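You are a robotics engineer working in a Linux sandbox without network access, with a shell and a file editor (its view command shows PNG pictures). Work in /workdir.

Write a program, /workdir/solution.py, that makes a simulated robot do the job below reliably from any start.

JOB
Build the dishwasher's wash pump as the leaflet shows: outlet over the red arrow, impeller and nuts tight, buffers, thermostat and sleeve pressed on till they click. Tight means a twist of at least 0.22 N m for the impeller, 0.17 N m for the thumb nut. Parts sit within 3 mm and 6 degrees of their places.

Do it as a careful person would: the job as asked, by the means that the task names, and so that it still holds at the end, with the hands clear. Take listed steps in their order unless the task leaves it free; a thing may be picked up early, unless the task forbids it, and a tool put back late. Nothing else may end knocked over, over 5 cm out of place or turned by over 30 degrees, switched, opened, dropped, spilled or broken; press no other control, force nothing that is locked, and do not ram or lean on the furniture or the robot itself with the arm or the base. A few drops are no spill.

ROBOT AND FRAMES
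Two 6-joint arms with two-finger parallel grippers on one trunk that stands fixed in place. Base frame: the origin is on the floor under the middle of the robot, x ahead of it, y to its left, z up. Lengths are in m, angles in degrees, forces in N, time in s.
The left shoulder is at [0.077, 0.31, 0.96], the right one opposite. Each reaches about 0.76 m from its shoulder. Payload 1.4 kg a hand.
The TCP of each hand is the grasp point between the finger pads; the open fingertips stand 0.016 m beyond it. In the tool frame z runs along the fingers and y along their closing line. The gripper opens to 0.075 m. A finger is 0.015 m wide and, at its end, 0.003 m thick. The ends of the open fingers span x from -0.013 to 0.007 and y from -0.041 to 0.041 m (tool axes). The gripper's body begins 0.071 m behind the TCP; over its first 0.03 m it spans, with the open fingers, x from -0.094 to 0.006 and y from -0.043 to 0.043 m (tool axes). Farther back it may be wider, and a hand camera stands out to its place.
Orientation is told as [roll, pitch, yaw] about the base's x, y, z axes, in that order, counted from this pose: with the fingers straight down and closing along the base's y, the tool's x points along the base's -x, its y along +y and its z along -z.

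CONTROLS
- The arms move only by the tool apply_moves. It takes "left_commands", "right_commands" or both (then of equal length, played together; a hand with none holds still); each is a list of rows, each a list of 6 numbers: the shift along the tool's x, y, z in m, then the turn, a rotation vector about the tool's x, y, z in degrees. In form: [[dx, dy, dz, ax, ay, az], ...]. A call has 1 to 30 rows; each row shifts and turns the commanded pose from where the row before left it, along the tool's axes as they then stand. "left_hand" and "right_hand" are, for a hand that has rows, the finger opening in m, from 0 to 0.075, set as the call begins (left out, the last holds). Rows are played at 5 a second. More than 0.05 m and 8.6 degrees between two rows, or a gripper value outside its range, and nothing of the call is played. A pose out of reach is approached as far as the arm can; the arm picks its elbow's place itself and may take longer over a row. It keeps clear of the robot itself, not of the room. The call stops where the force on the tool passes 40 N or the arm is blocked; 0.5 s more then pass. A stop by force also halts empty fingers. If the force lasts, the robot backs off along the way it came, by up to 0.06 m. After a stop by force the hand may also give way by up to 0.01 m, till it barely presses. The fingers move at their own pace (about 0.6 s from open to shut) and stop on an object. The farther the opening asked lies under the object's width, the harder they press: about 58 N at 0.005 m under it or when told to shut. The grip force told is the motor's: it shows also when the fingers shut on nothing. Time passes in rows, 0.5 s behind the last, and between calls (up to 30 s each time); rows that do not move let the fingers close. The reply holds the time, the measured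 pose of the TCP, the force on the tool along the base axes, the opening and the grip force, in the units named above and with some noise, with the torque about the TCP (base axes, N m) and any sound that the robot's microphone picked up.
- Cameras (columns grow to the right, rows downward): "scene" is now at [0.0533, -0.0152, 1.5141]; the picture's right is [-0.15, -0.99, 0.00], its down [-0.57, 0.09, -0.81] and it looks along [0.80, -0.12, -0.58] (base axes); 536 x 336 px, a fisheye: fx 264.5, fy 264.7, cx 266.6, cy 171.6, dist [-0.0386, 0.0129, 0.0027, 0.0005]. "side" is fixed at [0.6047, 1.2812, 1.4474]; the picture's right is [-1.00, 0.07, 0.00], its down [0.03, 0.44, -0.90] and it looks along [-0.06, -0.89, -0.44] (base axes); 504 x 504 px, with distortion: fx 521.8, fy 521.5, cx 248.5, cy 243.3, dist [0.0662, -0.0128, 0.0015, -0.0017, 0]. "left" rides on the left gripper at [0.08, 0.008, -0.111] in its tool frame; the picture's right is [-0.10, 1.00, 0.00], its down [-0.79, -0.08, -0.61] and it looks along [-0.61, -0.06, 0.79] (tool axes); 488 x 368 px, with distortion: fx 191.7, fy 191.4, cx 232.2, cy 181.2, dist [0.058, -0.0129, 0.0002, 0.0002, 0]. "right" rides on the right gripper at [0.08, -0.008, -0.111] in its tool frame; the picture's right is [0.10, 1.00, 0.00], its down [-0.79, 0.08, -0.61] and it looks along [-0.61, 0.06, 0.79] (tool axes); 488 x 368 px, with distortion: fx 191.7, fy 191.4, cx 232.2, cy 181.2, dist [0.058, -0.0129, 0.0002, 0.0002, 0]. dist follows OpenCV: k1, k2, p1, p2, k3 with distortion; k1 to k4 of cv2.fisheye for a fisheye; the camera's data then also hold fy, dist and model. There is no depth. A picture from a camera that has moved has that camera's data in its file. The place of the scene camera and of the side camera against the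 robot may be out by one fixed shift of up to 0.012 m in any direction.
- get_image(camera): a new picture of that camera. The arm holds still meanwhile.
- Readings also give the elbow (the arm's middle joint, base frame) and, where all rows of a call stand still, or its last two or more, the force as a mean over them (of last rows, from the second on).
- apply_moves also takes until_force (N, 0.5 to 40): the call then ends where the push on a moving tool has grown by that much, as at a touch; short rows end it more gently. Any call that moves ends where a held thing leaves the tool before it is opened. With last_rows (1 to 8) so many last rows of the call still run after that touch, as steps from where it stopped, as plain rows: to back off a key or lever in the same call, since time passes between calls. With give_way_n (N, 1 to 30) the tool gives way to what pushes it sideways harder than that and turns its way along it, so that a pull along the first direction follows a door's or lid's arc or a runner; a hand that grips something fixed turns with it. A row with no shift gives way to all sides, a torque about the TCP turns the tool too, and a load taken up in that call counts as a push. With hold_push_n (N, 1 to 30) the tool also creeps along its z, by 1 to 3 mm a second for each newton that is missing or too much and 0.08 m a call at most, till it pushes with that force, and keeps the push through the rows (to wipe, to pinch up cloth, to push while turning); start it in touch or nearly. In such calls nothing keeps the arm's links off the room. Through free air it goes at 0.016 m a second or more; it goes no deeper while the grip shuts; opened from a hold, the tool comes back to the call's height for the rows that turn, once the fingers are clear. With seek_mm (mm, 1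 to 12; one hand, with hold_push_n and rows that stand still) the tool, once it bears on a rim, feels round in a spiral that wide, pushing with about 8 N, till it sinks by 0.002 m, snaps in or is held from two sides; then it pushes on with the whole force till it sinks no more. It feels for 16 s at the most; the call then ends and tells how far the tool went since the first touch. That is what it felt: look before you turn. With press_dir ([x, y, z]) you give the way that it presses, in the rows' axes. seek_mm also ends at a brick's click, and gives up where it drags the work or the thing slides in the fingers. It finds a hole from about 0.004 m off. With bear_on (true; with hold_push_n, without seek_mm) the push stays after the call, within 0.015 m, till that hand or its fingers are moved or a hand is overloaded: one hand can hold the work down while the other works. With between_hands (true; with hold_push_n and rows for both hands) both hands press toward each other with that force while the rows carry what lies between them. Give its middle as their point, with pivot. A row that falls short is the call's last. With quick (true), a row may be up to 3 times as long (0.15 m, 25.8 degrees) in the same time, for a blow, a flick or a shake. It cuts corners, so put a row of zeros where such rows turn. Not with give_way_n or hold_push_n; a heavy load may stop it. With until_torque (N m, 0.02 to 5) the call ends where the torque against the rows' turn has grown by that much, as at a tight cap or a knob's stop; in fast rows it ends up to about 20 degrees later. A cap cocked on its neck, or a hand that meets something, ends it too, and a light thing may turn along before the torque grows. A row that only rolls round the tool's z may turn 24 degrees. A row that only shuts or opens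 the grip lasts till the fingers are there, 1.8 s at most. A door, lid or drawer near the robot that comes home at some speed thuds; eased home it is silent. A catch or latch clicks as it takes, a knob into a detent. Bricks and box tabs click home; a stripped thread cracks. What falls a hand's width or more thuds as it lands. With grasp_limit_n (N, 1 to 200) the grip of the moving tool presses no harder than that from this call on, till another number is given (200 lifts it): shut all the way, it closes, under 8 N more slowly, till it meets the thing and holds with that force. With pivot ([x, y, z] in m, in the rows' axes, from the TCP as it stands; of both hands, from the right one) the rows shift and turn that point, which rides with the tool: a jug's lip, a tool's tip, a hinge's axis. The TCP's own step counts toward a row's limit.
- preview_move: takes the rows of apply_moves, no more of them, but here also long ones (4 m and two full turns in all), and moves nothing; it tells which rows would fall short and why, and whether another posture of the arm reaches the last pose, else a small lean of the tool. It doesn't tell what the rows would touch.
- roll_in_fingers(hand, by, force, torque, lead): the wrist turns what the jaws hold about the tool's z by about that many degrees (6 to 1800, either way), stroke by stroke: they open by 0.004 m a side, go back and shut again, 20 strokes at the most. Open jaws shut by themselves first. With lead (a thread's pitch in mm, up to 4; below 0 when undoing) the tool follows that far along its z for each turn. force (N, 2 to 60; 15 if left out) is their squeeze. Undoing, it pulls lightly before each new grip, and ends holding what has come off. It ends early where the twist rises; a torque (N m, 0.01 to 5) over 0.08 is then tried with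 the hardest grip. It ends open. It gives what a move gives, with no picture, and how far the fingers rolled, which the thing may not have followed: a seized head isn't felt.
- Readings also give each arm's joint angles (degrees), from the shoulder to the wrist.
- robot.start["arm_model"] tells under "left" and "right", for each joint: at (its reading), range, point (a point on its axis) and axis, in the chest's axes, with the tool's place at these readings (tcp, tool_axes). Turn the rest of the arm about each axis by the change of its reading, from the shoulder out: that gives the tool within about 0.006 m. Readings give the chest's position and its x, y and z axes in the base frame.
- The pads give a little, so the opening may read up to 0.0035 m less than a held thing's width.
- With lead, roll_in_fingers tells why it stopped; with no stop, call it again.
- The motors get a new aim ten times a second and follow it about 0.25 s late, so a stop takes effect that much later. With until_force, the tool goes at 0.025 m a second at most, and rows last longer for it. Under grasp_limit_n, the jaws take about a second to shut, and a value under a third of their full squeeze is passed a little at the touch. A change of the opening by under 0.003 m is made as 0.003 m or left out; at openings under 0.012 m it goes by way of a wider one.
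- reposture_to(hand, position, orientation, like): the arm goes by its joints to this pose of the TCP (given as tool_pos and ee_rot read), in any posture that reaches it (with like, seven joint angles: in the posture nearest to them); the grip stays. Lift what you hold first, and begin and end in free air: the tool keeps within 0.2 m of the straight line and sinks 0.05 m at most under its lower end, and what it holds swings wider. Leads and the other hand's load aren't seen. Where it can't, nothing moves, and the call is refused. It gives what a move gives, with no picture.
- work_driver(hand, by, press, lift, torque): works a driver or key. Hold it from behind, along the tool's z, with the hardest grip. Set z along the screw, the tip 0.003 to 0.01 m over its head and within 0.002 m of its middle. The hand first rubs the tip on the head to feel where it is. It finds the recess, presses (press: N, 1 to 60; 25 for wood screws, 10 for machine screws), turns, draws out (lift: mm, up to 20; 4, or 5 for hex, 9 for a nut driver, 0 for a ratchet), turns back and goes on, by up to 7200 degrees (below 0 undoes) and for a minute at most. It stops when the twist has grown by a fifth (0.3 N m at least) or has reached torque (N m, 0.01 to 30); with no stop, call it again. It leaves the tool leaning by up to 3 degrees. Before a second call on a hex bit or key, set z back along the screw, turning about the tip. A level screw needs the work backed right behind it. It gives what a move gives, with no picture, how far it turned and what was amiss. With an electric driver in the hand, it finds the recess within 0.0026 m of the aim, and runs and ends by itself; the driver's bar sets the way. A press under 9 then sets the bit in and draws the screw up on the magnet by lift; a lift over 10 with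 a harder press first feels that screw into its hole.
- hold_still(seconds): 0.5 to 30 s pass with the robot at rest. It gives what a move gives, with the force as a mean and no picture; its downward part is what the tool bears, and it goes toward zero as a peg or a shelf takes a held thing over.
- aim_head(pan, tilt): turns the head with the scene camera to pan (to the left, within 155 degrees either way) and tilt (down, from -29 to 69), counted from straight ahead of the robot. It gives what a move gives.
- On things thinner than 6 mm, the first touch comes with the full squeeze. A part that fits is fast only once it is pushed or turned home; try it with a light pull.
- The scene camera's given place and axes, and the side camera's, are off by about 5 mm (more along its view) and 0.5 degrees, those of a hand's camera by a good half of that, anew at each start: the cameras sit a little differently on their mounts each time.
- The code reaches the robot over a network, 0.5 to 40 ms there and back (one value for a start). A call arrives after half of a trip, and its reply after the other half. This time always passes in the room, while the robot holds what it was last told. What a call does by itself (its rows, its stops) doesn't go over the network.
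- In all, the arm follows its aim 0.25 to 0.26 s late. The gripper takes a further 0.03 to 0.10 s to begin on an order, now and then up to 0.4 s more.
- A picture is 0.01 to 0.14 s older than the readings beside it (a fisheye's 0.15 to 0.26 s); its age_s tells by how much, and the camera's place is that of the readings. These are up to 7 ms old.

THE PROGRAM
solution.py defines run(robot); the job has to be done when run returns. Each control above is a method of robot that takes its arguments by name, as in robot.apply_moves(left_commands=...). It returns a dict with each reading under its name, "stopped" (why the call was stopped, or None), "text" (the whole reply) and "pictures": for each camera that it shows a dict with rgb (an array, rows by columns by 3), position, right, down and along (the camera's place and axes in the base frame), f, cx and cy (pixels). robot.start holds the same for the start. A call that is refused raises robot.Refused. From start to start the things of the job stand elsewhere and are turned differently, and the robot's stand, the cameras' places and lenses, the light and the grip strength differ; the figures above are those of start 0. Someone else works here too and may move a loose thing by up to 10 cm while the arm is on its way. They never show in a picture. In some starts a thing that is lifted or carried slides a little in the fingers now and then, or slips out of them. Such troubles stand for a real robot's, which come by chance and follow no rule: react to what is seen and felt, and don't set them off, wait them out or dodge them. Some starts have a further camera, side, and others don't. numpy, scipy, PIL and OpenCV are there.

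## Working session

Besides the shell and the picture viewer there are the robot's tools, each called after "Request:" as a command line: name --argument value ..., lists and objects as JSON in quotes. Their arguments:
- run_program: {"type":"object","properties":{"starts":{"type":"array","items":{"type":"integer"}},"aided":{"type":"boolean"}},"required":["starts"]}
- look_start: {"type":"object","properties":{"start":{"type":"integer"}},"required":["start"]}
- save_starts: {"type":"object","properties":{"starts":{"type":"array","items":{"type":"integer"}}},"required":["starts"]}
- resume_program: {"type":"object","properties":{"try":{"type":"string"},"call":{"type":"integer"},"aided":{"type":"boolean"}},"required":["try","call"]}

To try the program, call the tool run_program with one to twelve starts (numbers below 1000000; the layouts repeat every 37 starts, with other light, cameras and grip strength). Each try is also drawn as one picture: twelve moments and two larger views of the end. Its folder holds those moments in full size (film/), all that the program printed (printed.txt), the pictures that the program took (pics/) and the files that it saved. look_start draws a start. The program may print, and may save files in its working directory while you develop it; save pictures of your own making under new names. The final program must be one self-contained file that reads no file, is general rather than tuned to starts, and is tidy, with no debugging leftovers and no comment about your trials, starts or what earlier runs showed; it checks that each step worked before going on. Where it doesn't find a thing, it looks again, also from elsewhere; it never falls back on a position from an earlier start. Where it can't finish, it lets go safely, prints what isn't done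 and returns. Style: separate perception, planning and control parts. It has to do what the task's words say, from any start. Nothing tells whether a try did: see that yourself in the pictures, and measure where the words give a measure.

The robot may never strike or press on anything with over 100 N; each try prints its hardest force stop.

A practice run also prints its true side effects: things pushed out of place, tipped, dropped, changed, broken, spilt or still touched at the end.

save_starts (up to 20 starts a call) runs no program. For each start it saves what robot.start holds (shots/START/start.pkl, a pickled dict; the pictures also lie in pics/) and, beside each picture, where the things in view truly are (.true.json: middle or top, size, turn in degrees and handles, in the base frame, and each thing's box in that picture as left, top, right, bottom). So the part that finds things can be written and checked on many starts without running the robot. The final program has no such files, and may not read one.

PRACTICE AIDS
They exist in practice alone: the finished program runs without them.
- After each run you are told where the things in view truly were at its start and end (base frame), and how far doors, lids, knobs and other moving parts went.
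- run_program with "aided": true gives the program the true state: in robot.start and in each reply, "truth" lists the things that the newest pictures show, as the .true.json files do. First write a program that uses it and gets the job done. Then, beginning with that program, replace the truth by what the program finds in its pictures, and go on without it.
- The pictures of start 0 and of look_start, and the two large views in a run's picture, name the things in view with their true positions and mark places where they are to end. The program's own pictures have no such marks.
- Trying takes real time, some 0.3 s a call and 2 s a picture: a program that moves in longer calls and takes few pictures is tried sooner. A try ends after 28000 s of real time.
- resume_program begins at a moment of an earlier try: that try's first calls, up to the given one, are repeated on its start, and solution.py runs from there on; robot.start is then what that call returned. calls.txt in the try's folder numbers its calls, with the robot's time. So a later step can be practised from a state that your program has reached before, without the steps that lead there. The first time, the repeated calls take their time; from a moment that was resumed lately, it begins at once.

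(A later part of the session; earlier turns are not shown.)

```bash
cd /workdir && wc -l src/*.py && cat src/j_job.py
```

```text
   234 src/a_geometry.py
   301 src/b_models.py
   250 src/c_world.py
   268 src/d_vision.py
    49 src/dev.py
   322 src/e_find.py
   585 src/f_plan.py
   167 src/g_control.py
   205 src/h_moves.py
   451 src/i_skills.py
   365 src/j_job.py
    61 src/xlib.py
  3258 total
# =============================================================================================
# The job
# =============================================================================================

# A step of the leaflet: the part, what it sits on and where, the heights over that place at
# which it is threaded and at which it is clear of everything, and how it is made fast.
Step = namedtuple('Step', 'part base place gate clear fixing', defaults=(0., None))
NUTS = [Step('nut', 'motor', (*stud, 118), 10.1, fixing='thread') for stud in STUDS]
STEPS = [Step('buffer', 'motor', (*pin, BASE_TOP), 12.3, fixing='click') for pin in PINS] + [
    Step('capacitor', 'motor', (*CUP, BASE_TOP), 20.8),
    Step('slinger', 'motor', (0, 0, 52), 50.7),
    Step('seal plate', 'motor', (0, 0, 62), 66.1),
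    Step('seal seat', 'motor', (0, 0, 66.5), 36.2),
    Step('spring seal', 'motor', (0, 0, 78.5), 24.2, fixing='push'),
    Step('impeller', 'motor', (0, 0, 92.5), 10.2, fixing='thread'),
    Step('gasket', 'seal plate', (0, 0, 4.5), 9., 44., 'stretch'),
    Step('heater tube', 'seal plate', (0, 0, 4.5), 9.5, 44.),
    Step('guide ring', 'heater tube', (0, 0, 22.5), 21.),
    Step('housing', 'motor', (0, 0, 70.5), 17.6, 58.),
    *NUTS,
    Step('thermostat', 'housing', (*SOCKET, 52), 9.1, fixing='click'),
    Step('sleeve', 'housing', (0, 0, 47), 27., fixing='click'),
    Step('clamp ring', 'sleeve', (0, 0, 3.5), 36.1),
]
# Where the fingertips press on a part that has to go further down, and how far apart they are.
Poke = namedtuple('Poke', 'height opening radius', defaults=(0., 0.))
POKES = {'buffer': Poke(19.6), 'thermostat': Poke(27), 'sleeve': Poke(3.5, 38.5),
         'slinger': Poke(3, 16.5), 'gasket': Poke(4, radius=43.7)}
ATTEMPTS = 12
WORK_PLACE = (390., 0, TABLE_HEIGHT)  # where both arms reach the motor well
MAT = np.array([(-115., -40, 0), (0, 40, 0)])  # the motor's places on its mat, in the bench's frame


class Job(Builder):
    """The steps of the leaflet, each checked, and tried again where it has not worked."""

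    def __init__(self, robot):
        super().__init__(robot)
        self.fitted, self.hemmed_in = [], set()
        self.tight = {}  # for each part that is screwed tight, by how much it turned last time

    def loose(self, name):
        return [part for part in self.world.found() if part.name == name and part not in self.fitted]

    def set_up(self):
        """Finds everything, and draws the motor nearer if the arms would hardly reach it."""
        world = self.world
        self.find_bench()
        self.survey(lambda: all(part.parent is not None for part in world.parts))
        place = np.clip(transform(inverse(world.pose(world.bench)), WORK_PLACE), *MAT)
        first, seen = world.motor.local, True
        for _ in range(7):
            try:
                if not seen:
                    self.leave_motor()
                    self.find_motor()
                note('motor at', world.place(world.motor), spin_between(first, world.motor.local) / DEG)
                plan = self.planner.drawing(place, spin_between(first, world.motor.local))
                if plan is None:
                    return
                seen = self.pick(plan.side, world.motor, plan.grip)
                if seen:
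                    self.drag(plan.side, transform(world.pose(world.bench), plan.seat.local[:3, 3]))
                    self.leave_motor()
                    seen = self.look(plan.side, world.motor).get(world.motor, 0) > SEEN
            except Trouble as trouble:
                note('TROUBLE', trouble)
                seen = False
        self.leave_motor()
        self.find_motor()

    def leave_motor(self):
        """Lets go of the motor if a hand holds it, and takes the hands up."""
        world, motor = self.world, self.world.motor
        for side in SIGN:
            if self.held(side) is motor:
                self.let_go(side, motor, Seat(world.bench, pose()))
                world.constrain(motor, world.bench, pose(), [2, 3, 4], spread(0, .05, .02, 0)[2:5])
                world.loosen(motor, spread(2, 0, 0, 5))
            self.rise(side)

    def rise(self, side):
        """Takes a hand up off whatever it is near."""
        if Obstacles(self.world).gap(self.tool(side), *self.planner.body(side)) < 20:
            self.lift(side, 60)

    def seat_for(self, step):
        base = next(thing for thing in [self.world.motor] + self.fitted if thing.name == step.base)
        return Seat(base, pose(step.place), step.gate, max(step.gate, step.clear),
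                    -90 * DEG * (step.fixing == 'thread'), (step.gate + 2) * (step.fixing == 'stretch'),
                    FIRM_PUSH * (step.fixing in ('click', 'push')))

    def choose(self, name, seat):
        """The next move toward having a part of this kind on its seat: a thing and the plan for it.
        The part may have to be righted, or go by way of a free place, or have a neighbour moved."""
        world, planner = self.world, self.planner
        things = sorted(self.loose(name), key=lambda thing: (
            thing.fallen, round(tilt_of(thing.local) / .3), norm(world.place(thing)[:2])))
        for thing in things:
            if thing.parent is world.bench and (thing.fallen and name in TIPPED or thing.strayed and thing.shape.radius < 30):
                self.examine(thing)
            if thing.parent is None:
                raise Trouble('the %s is not where it seemed to be' % name)
            if name in TIPPED and is_tipped(thing.local):
                plan = planner.righting(thing)
            else:
                plan = planner.transfer(thing, world.pose(thing), seat) or planner.detour(thing, seat)
            if plan:
                return thing, plan
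        for thing in things:
            if thing not in self.hemmed_in:
                self.hemmed_in.add(thing)
                thing.strayed = True
                raise Trouble('no hand can bring the %s to its place' % name)
        for move in filter(None, map(planner.clearing, things)):
            return move
        for thing, plan in zip(things, map(planner.rescue, things)):
            if plan:
                return thing, plan
        if things:
            for thing in things:
                world.disbelieve(thing)
            raise Trouble('no hand can take up the %s' % name)
        for part in world.parts:
            part.fallen |= part.parent is None
        raise Lost('the %s is not to be found' % name)

    def seat_to_suit(self, side, thing, seat):
        """The turn of a seat that suits the way in which a part sits in the hand."""
        chosen = self.planner.placing(side, thing.name, inverse(thing.local), seat, Obstacles(self.world))[1]
        tool = raised(self.tool_over(thing, seat, seat.drop), 2.5)
        if chosen is None and (self.planner.margin(side, [tool]) < 1 or Obstacles(self.world).gap(
                tool, gripper_pieces(opening_for(HOLDS[thing.name], 4))) < .5):
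            raise Trouble('the %s sits badly in the fingers' % thing.name)
        return chosen or seat

    def fetch(self, name, seat):
        """Takes up a part; returns the hand, the part and the turn of the seat that suits the grip."""
        world = self.world
        for side in SIGN:
            thing = self.held(side)
            if thing and thing.name == name:
                return side, thing, self.seat_to_suit(side, thing, seat)
            if thing:
                self.put_away(side, thing)
        for _ in range(7):
            self.survey(lambda: self.loose(name))
            thing, plan = self.choose(name, seat)
            side, height = plan.side, 35 if thing.parent is world.bench else seat.clear + 15
            note('plan', name, side, plan.score, plan.seat.base.name, 'lean', tilt_of(-plan.grip) / DEG)
            if not self.pick(side, thing, plan.grip):
                self.rise(side)
                self.look(side, thing, seek=True)
                continue
            self.take_up(side, thing, height)
            note('in hand', difference(thing.local, inverse(plan.grip))[:3], difference(thing.local, inverse(plan.grip))[3:] / DEG)
            if plan.seat.base is world.bench:
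                self.put_down(side, thing, plan.seat)
            elif rows_between(thing.local, inverse(plan.grip)) < .4:
                return side, thing, plan.seat
            else:
                return side, thing, self.seat_to_suit(side, thing, plan.seat)
        raise Trouble('the %s could not be taken up' % name)

    def put_away(self, side, thing):
        """Sets a held part down at a free place, or where it came from, as gently as the hand can."""
        world, planner = self.world, self.planner
        spots, grip = planner.places_near_arm(side, thing, 10), inverse(thing.local)
        opening = min(world.hands[side].opening + 10, FULL_OPENING)
        if thing in self.origins:
            spots.append(transform(world.pose(world.bench) @ self.origins[thing], thing.shape.middle))
            spots[-1][2] = world.support_height(spots[-1])
        for _, release in releases(thing.name, grip, opening, rest_tilts(thing.name))[:4]:
            seat = planner.setting_down(side, grip, opening, release, spots, Obstacles(world))[1]
            if seat:
                return self.put_down(side, thing, seat)
        raise Trouble('there is no place to set the %s down' % thing.name)

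    def still_holds(self, side, thing):
        hand = self.world.hands[side]
        if hand.opening < hand.width - 3:
            return False
        self.world.loosen(thing, SLIDE)
        return self.look(side, thing).get(thing, 0) > GONE * .7 or not HOLDS[thing.name].nip

    def recover(self, trouble, seat):
        """Empties the hands and takes them up, so that the step can be tried again. A part that
        only seemed to have slipped stays in the hand."""
        world, dropped = self.world, []
        if isinstance(trouble, Crowded):
            self.planner.arm_gap = min(self.planner.arm_gap + 10, ARM_GAP + 20)
            for side in [side for side in SIGN if not self.held(side)]:
                with contextlib.suppress(Trouble):
                    self.rise(side)
                    self.park(side)
        for side in SIGN:
            thing = self.held(side)
            if thing and self.threaded(thing, seat):
                self.rig.ease(side)
                self.let_go(side, thing, seat)
                world.loosen(thing, spread(0, 1 + .5 * max(self.height(thing, seat), 0), 0, 0))
            elif thing and not self.still_holds(side, thing):
                dropped.append((thing, world.place(thing)))
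                world.lose(thing)
            elif thing and isinstance(trouble, Slipped):
                return
            elif thing:
                self.rise(side)
                self.put_away(side, thing)
            self.rise(side)
        for thing, site in dropped:
            self.search(thing, site, seat)
        self.find_motor()

    def deliver(self, side, thing, seat):
        """Brings a held part over its seat; returns the turn of the seat that it is over."""
        for count in range(3):
            arrived, motor_shows = self.bring(side, thing, seat)
            if not motor_shows and not count:
                self.find_motor()
            elif arrived:
                return seat
            seat = self.seat_to_suit(side, thing, seat)
        raise Trouble('the %s does not get over its place' % thing.name)

    def spots_on(self, thing):
        """Points to press on, with headings for the hand. A ring is pressed where it is highest."""
        height, _, radius = POKES[thing.name]
        if not radius:
            return [(Z * height, heading, 0) for heading in HEADINGS]
        there, points = self.world.pose(thing), ring(radius, height, 24)
        return [(point, bearing(there[:3, :3] @ (point * (1, 1, 0))) + way * 90 * DEG, 2 * there[2, :3] @ point)
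                for point in points for way in (1, -1)]

    def drive_home(self, side, thing, seat, fixing, attempt):
        """Takes a held part the rest of its way, makes it fast, and lets go of it."""
        foot = thing.local[:3, 3]
        if fixing == 'stretch':
            self.align(side, thing, seat)
        else:
            if not self.threaded(thing, seat):
                self.thread(side, thing, seat)
            self.run_down(side, thing, seat, loose=fixing is None)
        if fixing == 'thread':
            self.tight[thing] = self.screw(side, thing, seat)
        elif fixing == 'click' and tilt_of(-self.tool(side)) < 50 * DEG and not HOLDS[thing.name].aside:
            self.press(side, foot, FIRM_PUSH)
        elif fixing == 'push':
            self.press(side, foot, FIRM_PUSH, self.height(thing, seat) - 2)
        elif fixing != 'stretch':
            stuck = 3.7 < self.height(thing, seat) < 9
            self.press(side, foot, min(3.5 + 6 * attempt + 12 * stuck, 16))
        self.let_go(side, thing, seat)
        self.world.loosen(thing, spread(0, 1 + .5 * max(self.height(thing, seat), 0), 0, 0))

    def sits_well(self, side, thing, seat, leeway):
        """Takes the hand away and looks whether a part is on its seat."""
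        merit = 0
        for height in (25, max(35, thing.shape.height - 10)):
            self.lift(side, height)
            merit = max(merit, self.watch(thing))
        for camera in (side, OTHER[side]):
            if merit < GONE:
                merit = self.inspect(camera, thing, 200.)
        if merit < GONE:
            self.search(thing, self.world.place(thing), seat)
            if thing.parent is not seat.base:
                return False
        twist = self.offset(thing, seat)[0]
        note('RESULT', thing.name, 'merit', merit, -twist[:3], twist[3:] / DEG, 'z', self.world.relative(thing, self.world.motor)[2, 3], true_of(thing))
        height, rocking = -twist[2], norm(twist[3:]) * thing.shape.radius
        return max(norm(twist[:2]) - 1, height, -height - 3, rocking + min(height, 0)) < leeway

    def attempt(self, step, seat, count):
        """Does what is still missing of a step; returns the hand that worked and the part."""
        world = self.world
        thing = next((part for part in self.loose(step.part) if self.threaded(part, seat)), None)
        if thing is None:
            side, thing, seat = self.fetch(step.part, seat)
            self.drive_home(side, thing, self.deliver(side, thing, seat), step.fixing, 0)
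        elif step.part in POKES and not (step.part in ('buffer', 'thermostat') and count % 2):
            most = FIRM_PUSH if step.fixing == 'click' else min(6 + 4 * count, 22)
            side = self.poke(thing, self.spots_on(thing), POKES[step.part].opening, most)
        else:
            plan = self.planner.transfer(thing, world.pose(thing), seat)
            if plan is None or not self.pick(plan.side, thing, plan.grip):
                raise Trouble('the %s cannot be taken hold of again' % step.part)
            side = plan.side
            self.drive_home(side, thing, seat, step.fixing, count)
        return side, thing

    def carry_out(self, step):
        world, seat, clicks = self.world, self.seat_for(step), self.rig.clicks
        self.planner.arm_gap, trouble, last_trouble = ARM_GAP, None, None
        for part in [part for part in self.fitted if part.name == step.part and self.threaded(part, seat)]:
            self.fitted.remove(part)
            self.tight.pop(part, None)
        for count in range(ATTEMPTS):
            try:
                if trouble:
                    self.recover(trouble, seat)
                trouble = None
                side, thing = self.attempt(step, seat, count)
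                fast = {'click': self.rig.clicks > clicks, 'thread': thing in self.tight}.get(step.fixing, True)
                if self.sits_well(side, thing, seat, 4 if step.fixing in ('click', 'thread') else 2.4) and fast:
                    self.fitted.append(thing)
                    world.loosen(world.motor, spread(.2, 0, 0, .1))
                    return
            except Trouble as new_trouble:
                note('TROUBLE', new_trouble)
                if isinstance(new_trouble, Lost) and isinstance(last_trouble, Lost):
                    raise
                trouble = last_trouble = new_trouble
        raise Trouble(str(trouble or 'the %s does not get home' % step.part))

    def go_over_nuts(self):
        """Tightening a nut may ease the others: goes round till two in a row are found tight."""
        in_a_row = 0
        for step in 2 * NUTS:
            self.carry_out(step)
            note('SLACK', self.tight[self.fitted[-1]] / DEG)
            in_a_row = in_a_row + 1 if self.tight[self.fitted[-1]] < 90 * DEG else 0
            if in_a_row == 2:
                break

    def withdraw(self, seat):
        """Lets go of what is held, as safely as can be, and parks both hands."""
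        for _ in range(3):
            with contextlib.suppress(Trouble):
                return self.recover(None, seat)
        for side in SIGN:
            with contextlib.suppress(Trouble):
                if self.held(side):
                    self.let_down(side, self.held(side))
                self.rise(side)
                self.park(side)

    def let_down(self, side, thing):
        """Lowers a held thing onto whatever is under it, and lets go."""
        world = self.world
        there = world.set_over(thing, world.pose(thing), transform(world.pose(thing), thing.shape.middle))
        seat = Seat(world.bench, inverse(world.pose(world.bench)) @ there)
        with contextlib.suppress(Trouble):
            self.sink(side, thing, seat, -1, 6, 3)
        self.rig.ease(side)
        self.let_go(side, thing, seat)


def run(robot):
    job, left = Job(robot), list(STEPS)
    try:
        job.set_up()
        while left:
            job.carry_out(left[0])
            if left[0] is NUTS[-1]:
                job.go_over_nuts()
            left.pop(0)
        job.go_both({side: job.parking(side) for side in SIGN})
        print('The pump is assembled.')
    except Exception as trouble:
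        print('Stopped:', trouble)
        print('Not done:', ', '.join(step.part for step in left) or 'parking the hands')
        job.withdraw(job.seat_for((left or STEPS)[0]))
```

```bash
cd /workdir && cat src/i_skills.py
```

```text
# =============================================================================================
# Skills: taking, threading, pressing and screwing
# =============================================================================================

LEADING = {'housing': 41.}  # height on a part of the holes that are threaded, if not at its foot
FIRM_PUSH = 34.  # N as read, for what has to click
SNUG = .17  # N m as read, from which a thread no longer runs freely
TIGHT = {'impeller': .22, 'nut': .17}  # N m
HOP = 5.  # height by which the open fingers rise on their way back for the next stroke
SNAGGED = .45  # N m that tell that they have caught on something all the same
WEDGED = 5.  # N of pull that tell that a tray comes up with a part
FRICTION_TORQUE = .16  # N m that the arm's friction may add to a reading


def threading_height(seat):
    """The height under which a part counts as threaded; a long way down is tried out farther."""
    return seat.gate - (3.2 if seat.gate < 25 else 9)


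class Builder(Mover):
    """What the hands do with the parts."""

    def __init__(self, robot):
        super().__init__(robot)
        self.origins = {}  # where on the bench each part was last taken up

    def approach(self, side, thing, grip, opening, leeway=1.):
        """Brings the fingers down to a pose on a thing that rests somewhere.
        False if the thing turns out to lie elsewhere, or so that the pose won't do."""
        world, planned, merit = self.world, self.world.pose(thing), 0

        def miss(height):
            goal = raised(world.pose(thing) @ grip, height)
            return difference(goal @ pose(PINCH), self.tool(side) @ pose(PINCH))

        def correct(height, tries, free):
            urge = np.zeros(6)
            for _ in range(tries):
                twist = miss(height) * (1, 1, 1, free, free, 0)
                if norm(twist[:2]) < leeway and abs(twist[2]) < 1:
                    break
                self.creep(side, transform(self.tool(side), PINCH), twist + urge, free=free)
                stuck = (abs(miss(height)) > .7 * abs(twist)) * (not free)
                urge[:3] = np.clip(((urge + .7 * miss(height)) * stuck)[:3], -6, (6, 6, 0))
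                if not free and self.rig.force(side)[2] > 12:
                    break

        top = transform(planned, thing.shape.cloud)[:, 2].max()
        clear = max(top + 6 - transform(planned @ grip, PINCH)[2], 9)
        for height, move in ((max(HOVER, clear + 9), self.go), (clear, self.slide)):
            move(side, raised(world.pose(thing) @ grip, height), opening=opening)
            merit = max(merit, self.look(side, thing).get(thing, 0))
            moved = difference(world.pose(thing), planned) if thing.parent else np.full(6, np.inf)
            if norm(moved[:3]) > 12 or norm(moved[3:]) > 15 * DEG or thing is world.motor and merit < SEEN:
                return False
        if merit < GONE or not self.planner.still_free(side, thing, grip):
            return False
        correct(clear - 2, 3, True)
        if leeway < 1:
            self.look(side, thing)
            correct(clear - 4, 3, True)
            correct(max(clear - 8, 0), 1, False)
        if miss(0)[2] < -3:
            self.slide(side, pose(miss(0)[:3]) @ self.tool(side), .5, free=False)
        leeway = 1.5
        for tries in (4, 2):
            correct(0, tries, False)
            note('at grip', thing.name, miss(0)[:3], miss(0)[3:] / DEG, self.rig.force(side))
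            if miss(0)[2] > -3 and norm(miss(0)[:2]) < 3.5:
                return True
            if self.rig.force(side)[2] > 8:
                break
        self.give_up_grip(side, thing, 'the fingers do not get to the %s')

    def give_up_grip(self, side, thing, message):
        """A grip has not worked: the thing may lie otherwise than it seemed to, and another grip is due."""
        thing.fallen = True
        self.planner.failures.append(self.tool(side))
        raise Trouble(message % thing.name)

    def pick(self, side, thing, grip):
        """Takes hold of a thing that rests somewhere. False if it turns out to lie elsewhere."""
        hold = hold_for(thing.name, self.world.pose(thing), grip)
        if not self.approach(side, thing, grip, opening_for(hold), min(1., (opening_for(hold) - hold.width) / 6)):
            return False
        if thing.parent is self.world.bench:
            self.origins[thing] = thing.local
        thing.unspin(self.world.relative(self.world.hands[side], thing.parent) @ inverse(grip))
        self.world.known = {}
        self.take_hold(side, thing)
        return True

    def nip(self, side, hold):
        """Closes the fingers just a little into a piece of rubber; returns their opening."""
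        asked = wanted = hold.width - hold.nip
        for retry in range(6):
            if retry:
                self.rig.grip(side, hold.width + 3.5)
            width = self.rig.grip(side, asked, hold.squeeze)
            note('nip', asked, width, self.rig.reply[side + '_finger_force'])
            if abs(width - wanted) < 1:
                break
            asked += .5 * np.sign(wanted - width)
        return width

    def take_hold(self, side, thing):
        """Shuts the fingers on a thing, which centres it between them."""
        world, hand = self.world, self.world.hands[side]
        grip = world.relative(hand, thing)
        hold = hold_for(thing.name, world.pose(thing), grip)
        try:
            width = self.nip(side, hold) if hold.nip else self.rig.grip(side, 0, hold.squeeze)
        except Trouble:
            if hand.opening < hold.width + 1.5:
                hand.width = max(hand.opening, hold.width - 4)
                world.put(thing, hand, inverse(grip), spread(2, 2, 3, 3))
            self.planner.failures.append(self.tool(side))
            raise
        note('gripped', thing.name, width, self.rig.reply[side + '_finger_force'])
        if not max(hold.width - 7, 1) < width < hold.width + 1.5:
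            self.rig.grip(side, opening_for(hold))
            self.give_up_grip(side, thing, 'the fingers did not close on the %s')
        hand.width = width
        world.attach(thing, hand)
        world.loosen(thing, np.r_[.4, 2, .2, np.array([2, .5, 2]) * DEG], 6 * DEG)
        if is_endwise(grip):
            return
        if hold.nip:
            thing.shape = thing.shape.squashed(thing.local[1, :3], width / hold.width)
        axis = thing.local[:3, 2]
        level = rotation(np.cross(axis, axis * (1, 0, 1)))
        aside = hold.aside * np.sign(thing.local[1, 3])
        goal = pose(thing.local[:3, 3] * (1, 0, 1) + Y * aside, level @ thing.local[:3, :3])
        world.constrain(thing, hand, goal, [1, 3 if abs(axis[2]) > abs(axis[0]) else 5],
                        np.array([.2 + .02 * hold.aside, (.5 + .05 * hold.aside) * DEG]))

    def take_up(self, side, thing, height):
        """Lifts a gripped thing. One that is wedged on a tray's rim is set back rather than forced."""
        world, start, rest = self.world, self.tool(side), self.world.relative(thing, self.world.bench)
        on_rim = abs(world.tray_margin(world.place(thing))) < 6 and rest[2, 3] < TRAY_RIM
        self.lift(side, height)
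        self.check_hold(side, thing)
        if on_rim and self.rig.force(side)[2] < -WEDGED:
            self.slide(side, start, .5, free=False)
            self.let_go(side, thing, Seat(world.bench, rest))
            thing.fallen = True
            raise Lost('the %s is stuck fast on the rim of its tray' % thing.name)
        world.loosen(thing, SLIDE)
        self.check_hold(side, thing, self.look(side, thing).get(thing, 1))

    def check_hold(self, side, thing, merit=1.):
        """The fingers shut when a part slips out; a lightly nipped one has to be seen."""
        hand = self.world.hands[side]
        if hand.opening < hand.width - 3 or HOLDS[thing.name].nip and merit < GONE * .7:
            raise Slipped('the %s slipped out of the fingers' % thing.name)

    def let_go(self, side, thing, seat):
        """Opens the fingers and leaves a thing where it is on its seat."""
        self.rig.grip(side, min(self.world.hands[side].opening + 10, FULL_OPENING))
        self.leave(thing, seat)

    def leave(self, thing, seat):
        """From now on a thing rests on its seat."""
        world = self.world
        world.attach(thing, seat.base)
        if seat.base is world.bench:
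            world.loosen(thing, spread(1, 4, 5, 1))
            world.constrain(thing, seat.base, seat.local, [2, 3, 4], spread(0, .2, .3, 0)[2:5])
        else:
            world.loosen(thing, spread(1.5, 1, 3, .5))
            goal = raised(self.as_turned(thing, seat).local, self.height(thing, seat))
            world.constrain(thing, seat.base, goal, [0, 1, 3, 4], spread(.8, 0, 1.5, 0)[[0, 1, 3, 4]])

    def as_turned(self, thing, seat):
        """Of a seat's equivalent turns, the one that a thing has now."""
        spin = spin_between(seat.local, self.world.relative(thing, seat.base))
        if thing.shape.folds:
            spin = wrap(spin * thing.shape.folds) / -thing.shape.folds + spin
        return seat._replace(local=seat.local @ turned(Z * spin))

    def offset(self, thing, seat, height=0.):
        """The twist that would bring a thing to this height over its seat, and the point on the
        thing for which it is told."""
        lead = pose(Z * LEADING.get(thing.name, 0))
        here = self.world.pose(thing) @ lead
        goal = self.world.pose(seat.base) @ self.as_turned(thing, seat).local
        return difference(raised(goal, height) @ lead, here), here[:3, 3]

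    def height(self, thing, seat):
        return -self.offset(thing, seat)[0][2]

    def threaded(self, thing, seat):
        """Is a thing on its way down its seat, so that it can't fall off?"""
        twist = self.offset(thing, seat)[0]
        return (norm(twist[:2]) < 5 and norm(twist[3:]) < 15 * DEG
                and -6 < -twist[2] < (seat.clear if seat.drop else threading_height(seat) + 1))

    def tool_over(self, thing, seat, height):
        """The pose of the hand that holds a thing at this height over its seat."""
        return raised(self.world.pose(seat.base) @ seat.local, height) @ inverse(thing.local)

    def lookout_for(self, side, thing, seat, elsewhere=False):
        """Where the other hand can watch a held thing go onto its seat; None if nowhere."""
        tools = [self.tool_over(thing, seat, height) for height in (seat.gate + 3, 0, seat.clear + HOVER)]
        tools += [self.tool_over(thing, seat._replace(local=seat.local @ turned(Z * share * seat.twist)), 0)
                  for share in (.5, 1)]
        return self.planner.lookout(OTHER[side], thing, tools, elsewhere)

    def bring(self, side, thing, seat):
        """Carries a held thing over its seat, with the other hand's camera placed to watch.
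        Tells whether the thing has got there, and whether the motor or what is on it shows."""
        world, other = self.world, OTHER[side]
        lookout = self.lookout_for(side, thing, seat)
        goals = {side: self.tool_over(thing, seat, seat.clear + 20)}
        if lookout is None or rows_between(lookout, self.tool(other)) > .01:
            goals[other] = self.parking(other) if lookout is None else lookout
        self.go_both(goals)
        self.check_hold(side, thing)
        world.loosen(thing, SLIDE)
        seen = [self.look(camera, thing, world.motor) for camera in SIGN if self.planner.in_sight(camera, thing)]
        self.check_hold(side, thing, max((merits.get(thing, 0) for merits in seen), default=1))
        twist = self.offset(thing, seat, seat.clear + 20)[0]
        pump = [merits[member] for merits in seen for member in world.family(world.motor)
                if member in merits and member.shape.radius > 30]
        note('brought', twist[:3], twist[3:] / DEG, [fmt(m.get(thing, -1)) for m in seen], [fmt(m) for m in pump])
        return norm(twist[3:]) < 12 * DEG and norm(twist[:3]) < 15, max(pump, default=1) > GONE

    def steer(self, side, thing, seat, height, free=False):
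        """One small move of a held thing toward a height on its seat's axis; how far it is left
        off that axis."""
        radius = 56. * bool(thing.shape.folds and seat.gate)
        twist, point = self.offset(thing, seat, height)
        twist[2] = min(twist[2], max(twist[2] - 1, 0))
        self.creep(side, point, twist, radius, free)
        self.check_hold(side, thing)
        twist = self.offset(thing, seat)[0]
        note('steer', height, 'h', -twist[2], twist[:2], twist[3:] / DEG, self.rig.force(side))
        return np.hypot(norm(twist[:2]), radius * twist[5])

    def sink(self, side, thing, seat, goal, stride, beyond=4.):
        """Lets a held thing down to a height, in strides so short that the soft arm presses only
        lightly on what stops it. True if it got there."""
        aim = height = self.height(thing, seat)
        while height > goal:
            aim = max(min(aim, height) - stride, goal - beyond, height - max(stride, 5))
            self.steer(side, thing, seat, aim, free=beyond < 2)
            before, height = height, self.height(thing, seat)
            if height > max(before - .5, goal) and before - aim > min(beyond, 4) - .1:
                return False
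        return True

    def align(self, side, thing, seat):
        """Brings a held thing exactly onto its seat's axis, a little over the gate."""
        self.sink(side, thing, seat, seat.gate + 9.5, 14, 1.5)
        for height, leeway in ((seat.gate + 5, .6), (seat.gate + 2.2, .3)):
            self.world.loosen(thing, SLIDE / 4)
            self.watch(thing)
            for _ in range(4):
                if self.steer(side, thing, seat, height, free=True) < leeway:
                    break

    def wiggle(self, side, thing, seat, reach):
        """Rubs a held thing to and fro on what it has caught on, till it sinks. True if it did."""
        start, pull = self.height(thing, seat), 1.2
        lead = transform(thing.local, Z * LEADING.get(thing.name, 0))
        for k in range(12):
            target = polar(reach * (.6 + k / 28), 2.6 * k)
            way = (target + self.offset(thing, seat)[0][:3]) * (1, 1, 0)
            way /= norm(way) + 1e-9
            swing = turned(Z * .4 * DEG * reach * np.sin(1.7 * k) * bool(thing.shape.folds))
            turn = self.as_turned(thing, seat)
            tool = self.tool_over(thing, turn._replace(local=turn.local @ swing), start - 1.5)
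            self.push(side, pose(target) @ tool, way * pull - Z * 2, lead)
            self.check_hold(side, thing)
            twist = self.offset(thing, seat)[0]
            note('wiggle', k, 'h', -twist[2], 'at', -twist[:2], 'for', target[:2], 'pull', pull, self.rig.force(side))
            if -twist[2] < start - 2.2:
                return True
            pull = np.clip(pull + .3 * (target + twist[:3]) @ way, 0, 4)
        return False

    def thread(self, side, thing, seat):
        """Gets a held thing onto or into what begins at its seat's gate."""
        for reach in (1.6, 2.2, 1.6, 3.):
            self.align(side, thing, seat)
            for rubbed in (False, True):
                if (self.sink(side, thing, seat, seat.gate - 3.2, 2.5)
                        and self.sink(side, thing, seat, threading_height(seat), 5)):
                    if rubbed or norm(self.offset(thing, seat)[0][:2]) > 2.5:
                        self.world.loosen(thing, SLIDE)
                        self.watch(thing)
                    if self.threaded(thing, seat):
                        note('THREADED', thing.name)
                        return
                if not self.wiggle(side, thing, seat, reach):
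                    break
            self.rig.ease(side)
            self.lift(side, max(seat.gate + 10 - self.height(thing, seat), 10), .5)
            self.look_anew(side, thing, seat)
        raise Trouble('the %s does not go on' % thing.name)

    def look_anew(self, side, thing, seat):
        """Doubts how a thing sits in the fingers, and has the other hand look from a new side."""
        self.world.loosen(thing, SLIDE * 3)
        self.watch(thing)
        lookout = self.lookout_for(side, thing, seat, elsewhere=True)
        if lookout is not None and self.travel(OTHER[side], lookout):
            self.watch(thing)

    def run_down(self, side, thing, seat, loose):
        """Lets a threaded part down as far as it goes; a `loose` one must get to its seat."""
        stride = 5 if HOLDS[thing.name].nip else 8
        for _ in range(3):
            if (self.sink(side, thing, seat, 1.2, stride) or not loose or self.height(thing, seat) < 3.7
                    or not self.wiggle(side, thing, seat, 1.6)):
                break
        note('down', self.height(thing, seat))

    def press(self, side, point, most, way=12.):
        """Pushes down at a point of the tool, harder and harder till something clicks, the push
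        reaches so many newtons, or the tool has come to rest beyond the expected way."""
        rig, start, clicks, force, felt, depth = self.rig, self.tool(side), self.rig.clicks, 3., 0., 0.
        if self.planner.arms_gap(side, pushing_aim(side, rig.arms[side].q, most)) < 2 * ARM_GAP + 10:
            self.park(OTHER[side])
        while max(force, felt) < most and rig.clicks == clicks:
            self.push(side, raised(start, -depth - 1.5), -Z * force, point)
            before, depth = depth, max(start[2, 3] - self.tool(side)[2, 3], 0)
            felt, room = norm(rig.force(side)), LONGEST_LEAD / rig.arms[side].lead() - 1
            if way + force / 6 < depth < before + 1.5 or depth > way + 10 or room < .03:
                break
            note('press', force, rig.force(side), difference(self.tool(side), start)[:3], difference(self.tool(side), start)[3:] / DEG)
            force += min(np.clip((most + 2 - felt) / 3, 1, 3.5 if depth < before + 3 else 1), room * force)
        rig.ease(side)
        note('eased', rig.force(side))

    def poke(self, thing, spots, opening, most):
        """Presses on a part with the fingertips."""
        plan = self.planner.touch(thing, spots, opening, most)
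        if plan is None:
            raise Trouble('the fingers find no way to the %s' % thing.name)
        note('poke', thing.name, plan.side, 'lean', tilt_of(-plan.grip) / DEG)
        side = plan.side
        if self.approach(side, thing, raised(plan.grip, 2.5), opening and opening + 7, .7):
            if opening:
                self.rig.grip(side, opening)
            for depth in (0, 1.5, 3, 4.5):
                here, goal = (tool @ pose(TOE) for tool in (self.tool(side), self.world.pose(thing) @ plan.grip))
                twist = difference(raised(goal, -depth), here) * (1, 1, 1, 0, 0, 0)
                note('feel', depth, twist[:3], self.rig.force(side))
                if depth and twist[2] < -3:
                    break
                self.creep(side, here[:3, 3], twist, free=False)
            self.press(side, TOE, most)
            self.world.loosen(thing, spread(.3, 3, 2, 0))
        return side

    def turn(self, side, path, force):
        """Follows the joint path of a turn while pushing down; the torque that is left at its end."""
        arm = self.rig.arms[side]
        aims = arm.aims_along(path)[0]
        pushing = [aim + lead_for(side, q, -Z * force, PINCH) for q, aim in zip(path, aims)]
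        self.rig.play({side: pushing + aims[-1:]}, quick=True)
        return self.rig.twist(side)

    def screw(self, side, thing, seat):
        """Screws a held part on, stroke by stroke, and tightens it. The squeeze is such that the
        fingers slip before the thread comes to harm. The hand ends up holding the part.
        Returns the angle by which the part turned before it first felt tight."""
        world, rig = self.world, self.rig
        seat, grip = self.as_turned(thing, seat), inverse(thing.local)

        def tool_at(angle, height):
            return raised(world.pose(seat.base) @ seat.local @ turned(Z * angle), height) @ grip

        def arc(start, end, height, hop=0.):
            shares = stations(abs(end - start) / (2.9 * ROW_TURN))
            heights = height + hop * np.sqrt(abs(np.sin(np.pi * shares)))
            return [world.joints_for(side, tool_at(*stop))[0] for stop in zip(start + shares * (end - start), heights)]

        low, high = self.planner.twist_range(side, thing, tool_at)
        note('range', low / DEG, high / DEG, 'lean', tilt_of(-self.tool(side)) / DEG)
        if high - low < 35 * DEG:
            raise Trouble('the hand has no room to turn the %s' % thing.name)
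        if min(self.planner.arms_gap(side, q) for q in arc(low, high, 0)) < self.planner.arm_gap:
            self.park(OTHER[side])
        angle, total, slack, snug_turn, strokes, torques = 0., 0., 0., 0., 0, [0., 0.]
        tight = TIGHT[thing.name] + FRICTION_TORQUE
        while min(torques[-2:]) < tight:
            if total > 4500 * DEG:
                raise Trouble('the %s does not get tight' % thing.name)
            if angle < low + 5 * DEG:
                if strokes % 3 == 0:
                    self.look(side, thing)
                self.leave(thing, seat)
                rig.glide({side: [rig.arms[side].q] * 2 + arc(angle, high, self.height(thing, seat), HOP)},
                          opening=HOLDS[thing.name].width + 9, quick=True, until_torque=SNAGGED)
                self.take_hold(side, thing)
                angle, strokes = high, strokes + 1
            height = self.height(thing, seat)
            snug = (max(torques[-2:]) > SNUG or len(torques) < 4) and height < 3.5
            longest = (15 if snug else 95 if height < 2 else 360) * DEG
            step = (angle - low) / np.ceil((angle - low) / longest)
            try:
                torques.append(self.turn(side, arc(angle, angle - step, height - .5), 2.5 * (not snug)))
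            except Slipped:
                rig.grip(side, opening_for(HOLDS[thing.name]))
                world.put(thing, seat.base, raised(seat.local, height), spread(.5, 1, .5, 0))
                raise
            angle, total, snug_turn = angle - step, total + step, snug_turn + step * snug
            slack += step * (max(torques[:-1]) < tight)
            note('tighten' if snug else 'turn', total / DEG, 'h', self.height(thing, seat), 'tq', rig.reply[side + '_torque'], 'lag', difference(tool_at(angle, 0), self.tool(side))[[0, 1, 5]] / (1, 1, DEG), 'w', world.hands[side].opening, rig.reply[side + '_finger_force'], true_of(thing))
            if snug_turn > 240 * DEG and np.mean(torques[-8:]) > tight - FRICTION_TORQUE / 2:
                break
        rig.ease(side)
        return slack

    def drag(self, side, place):
        """Slides the held motor over the mat to a place, pulling as hard as that takes, and
        upward as well to ease its friction."""
        start = self.tool(side)
        way = (place - self.world.place(self.world.motor)) * (1, 1, 0)
        along, pull, done = way / norm(way), 9., 0.
        for _ in range(40):
            if done > norm(way) - 4 or pull > 19:
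                break
            ahead = min(done + 10, norm(way))
            self.push(side, pose(along * ahead) @ start, (along + .7 * Z) * pull, PINCH)
            done = (self.tool(side) - start)[:3, 3] @ along
            pull += np.clip(.2 * (ahead - done), -2, 1.5)
        note('dragged', done, norm(way), pull)
        self.push(side, pose(along * done) @ start, 0 * X, PINCH)

    def put_down(self, side, thing, seat):
        """Sets a held thing down on the bench."""
        self.go(side, self.tool_over(thing, seat, 18))
        self.check_hold(side, thing)
        self.look(side, thing)
        self.sink(side, thing, seat, -1, 6, 3)
        self.rig.ease(side)
        self.let_go(side, thing, seat)
        there = self.world.pose(self.world.bench) @ seat.local
        toppling = rest_tilt(thing.name, tilt_of(there)) - tilt_of(there)
        if thing.name in TIPPED and (is_tipped(there) or abs(toppling) > 4 * DEG):
            rest = turned(polar(toppling, bearing(there[:, 2]) + 90 * DEG)) @ there
            middle = transform(self.world.pose(thing), thing.shape.middle)
            self.world.lay(thing, self.world.set_over(thing, rest, middle), spread(4, .4, 1, 6))
            thing.fallen = True
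        self.lift(side, hover_for(thing.name))
        self.look(side, thing)
```

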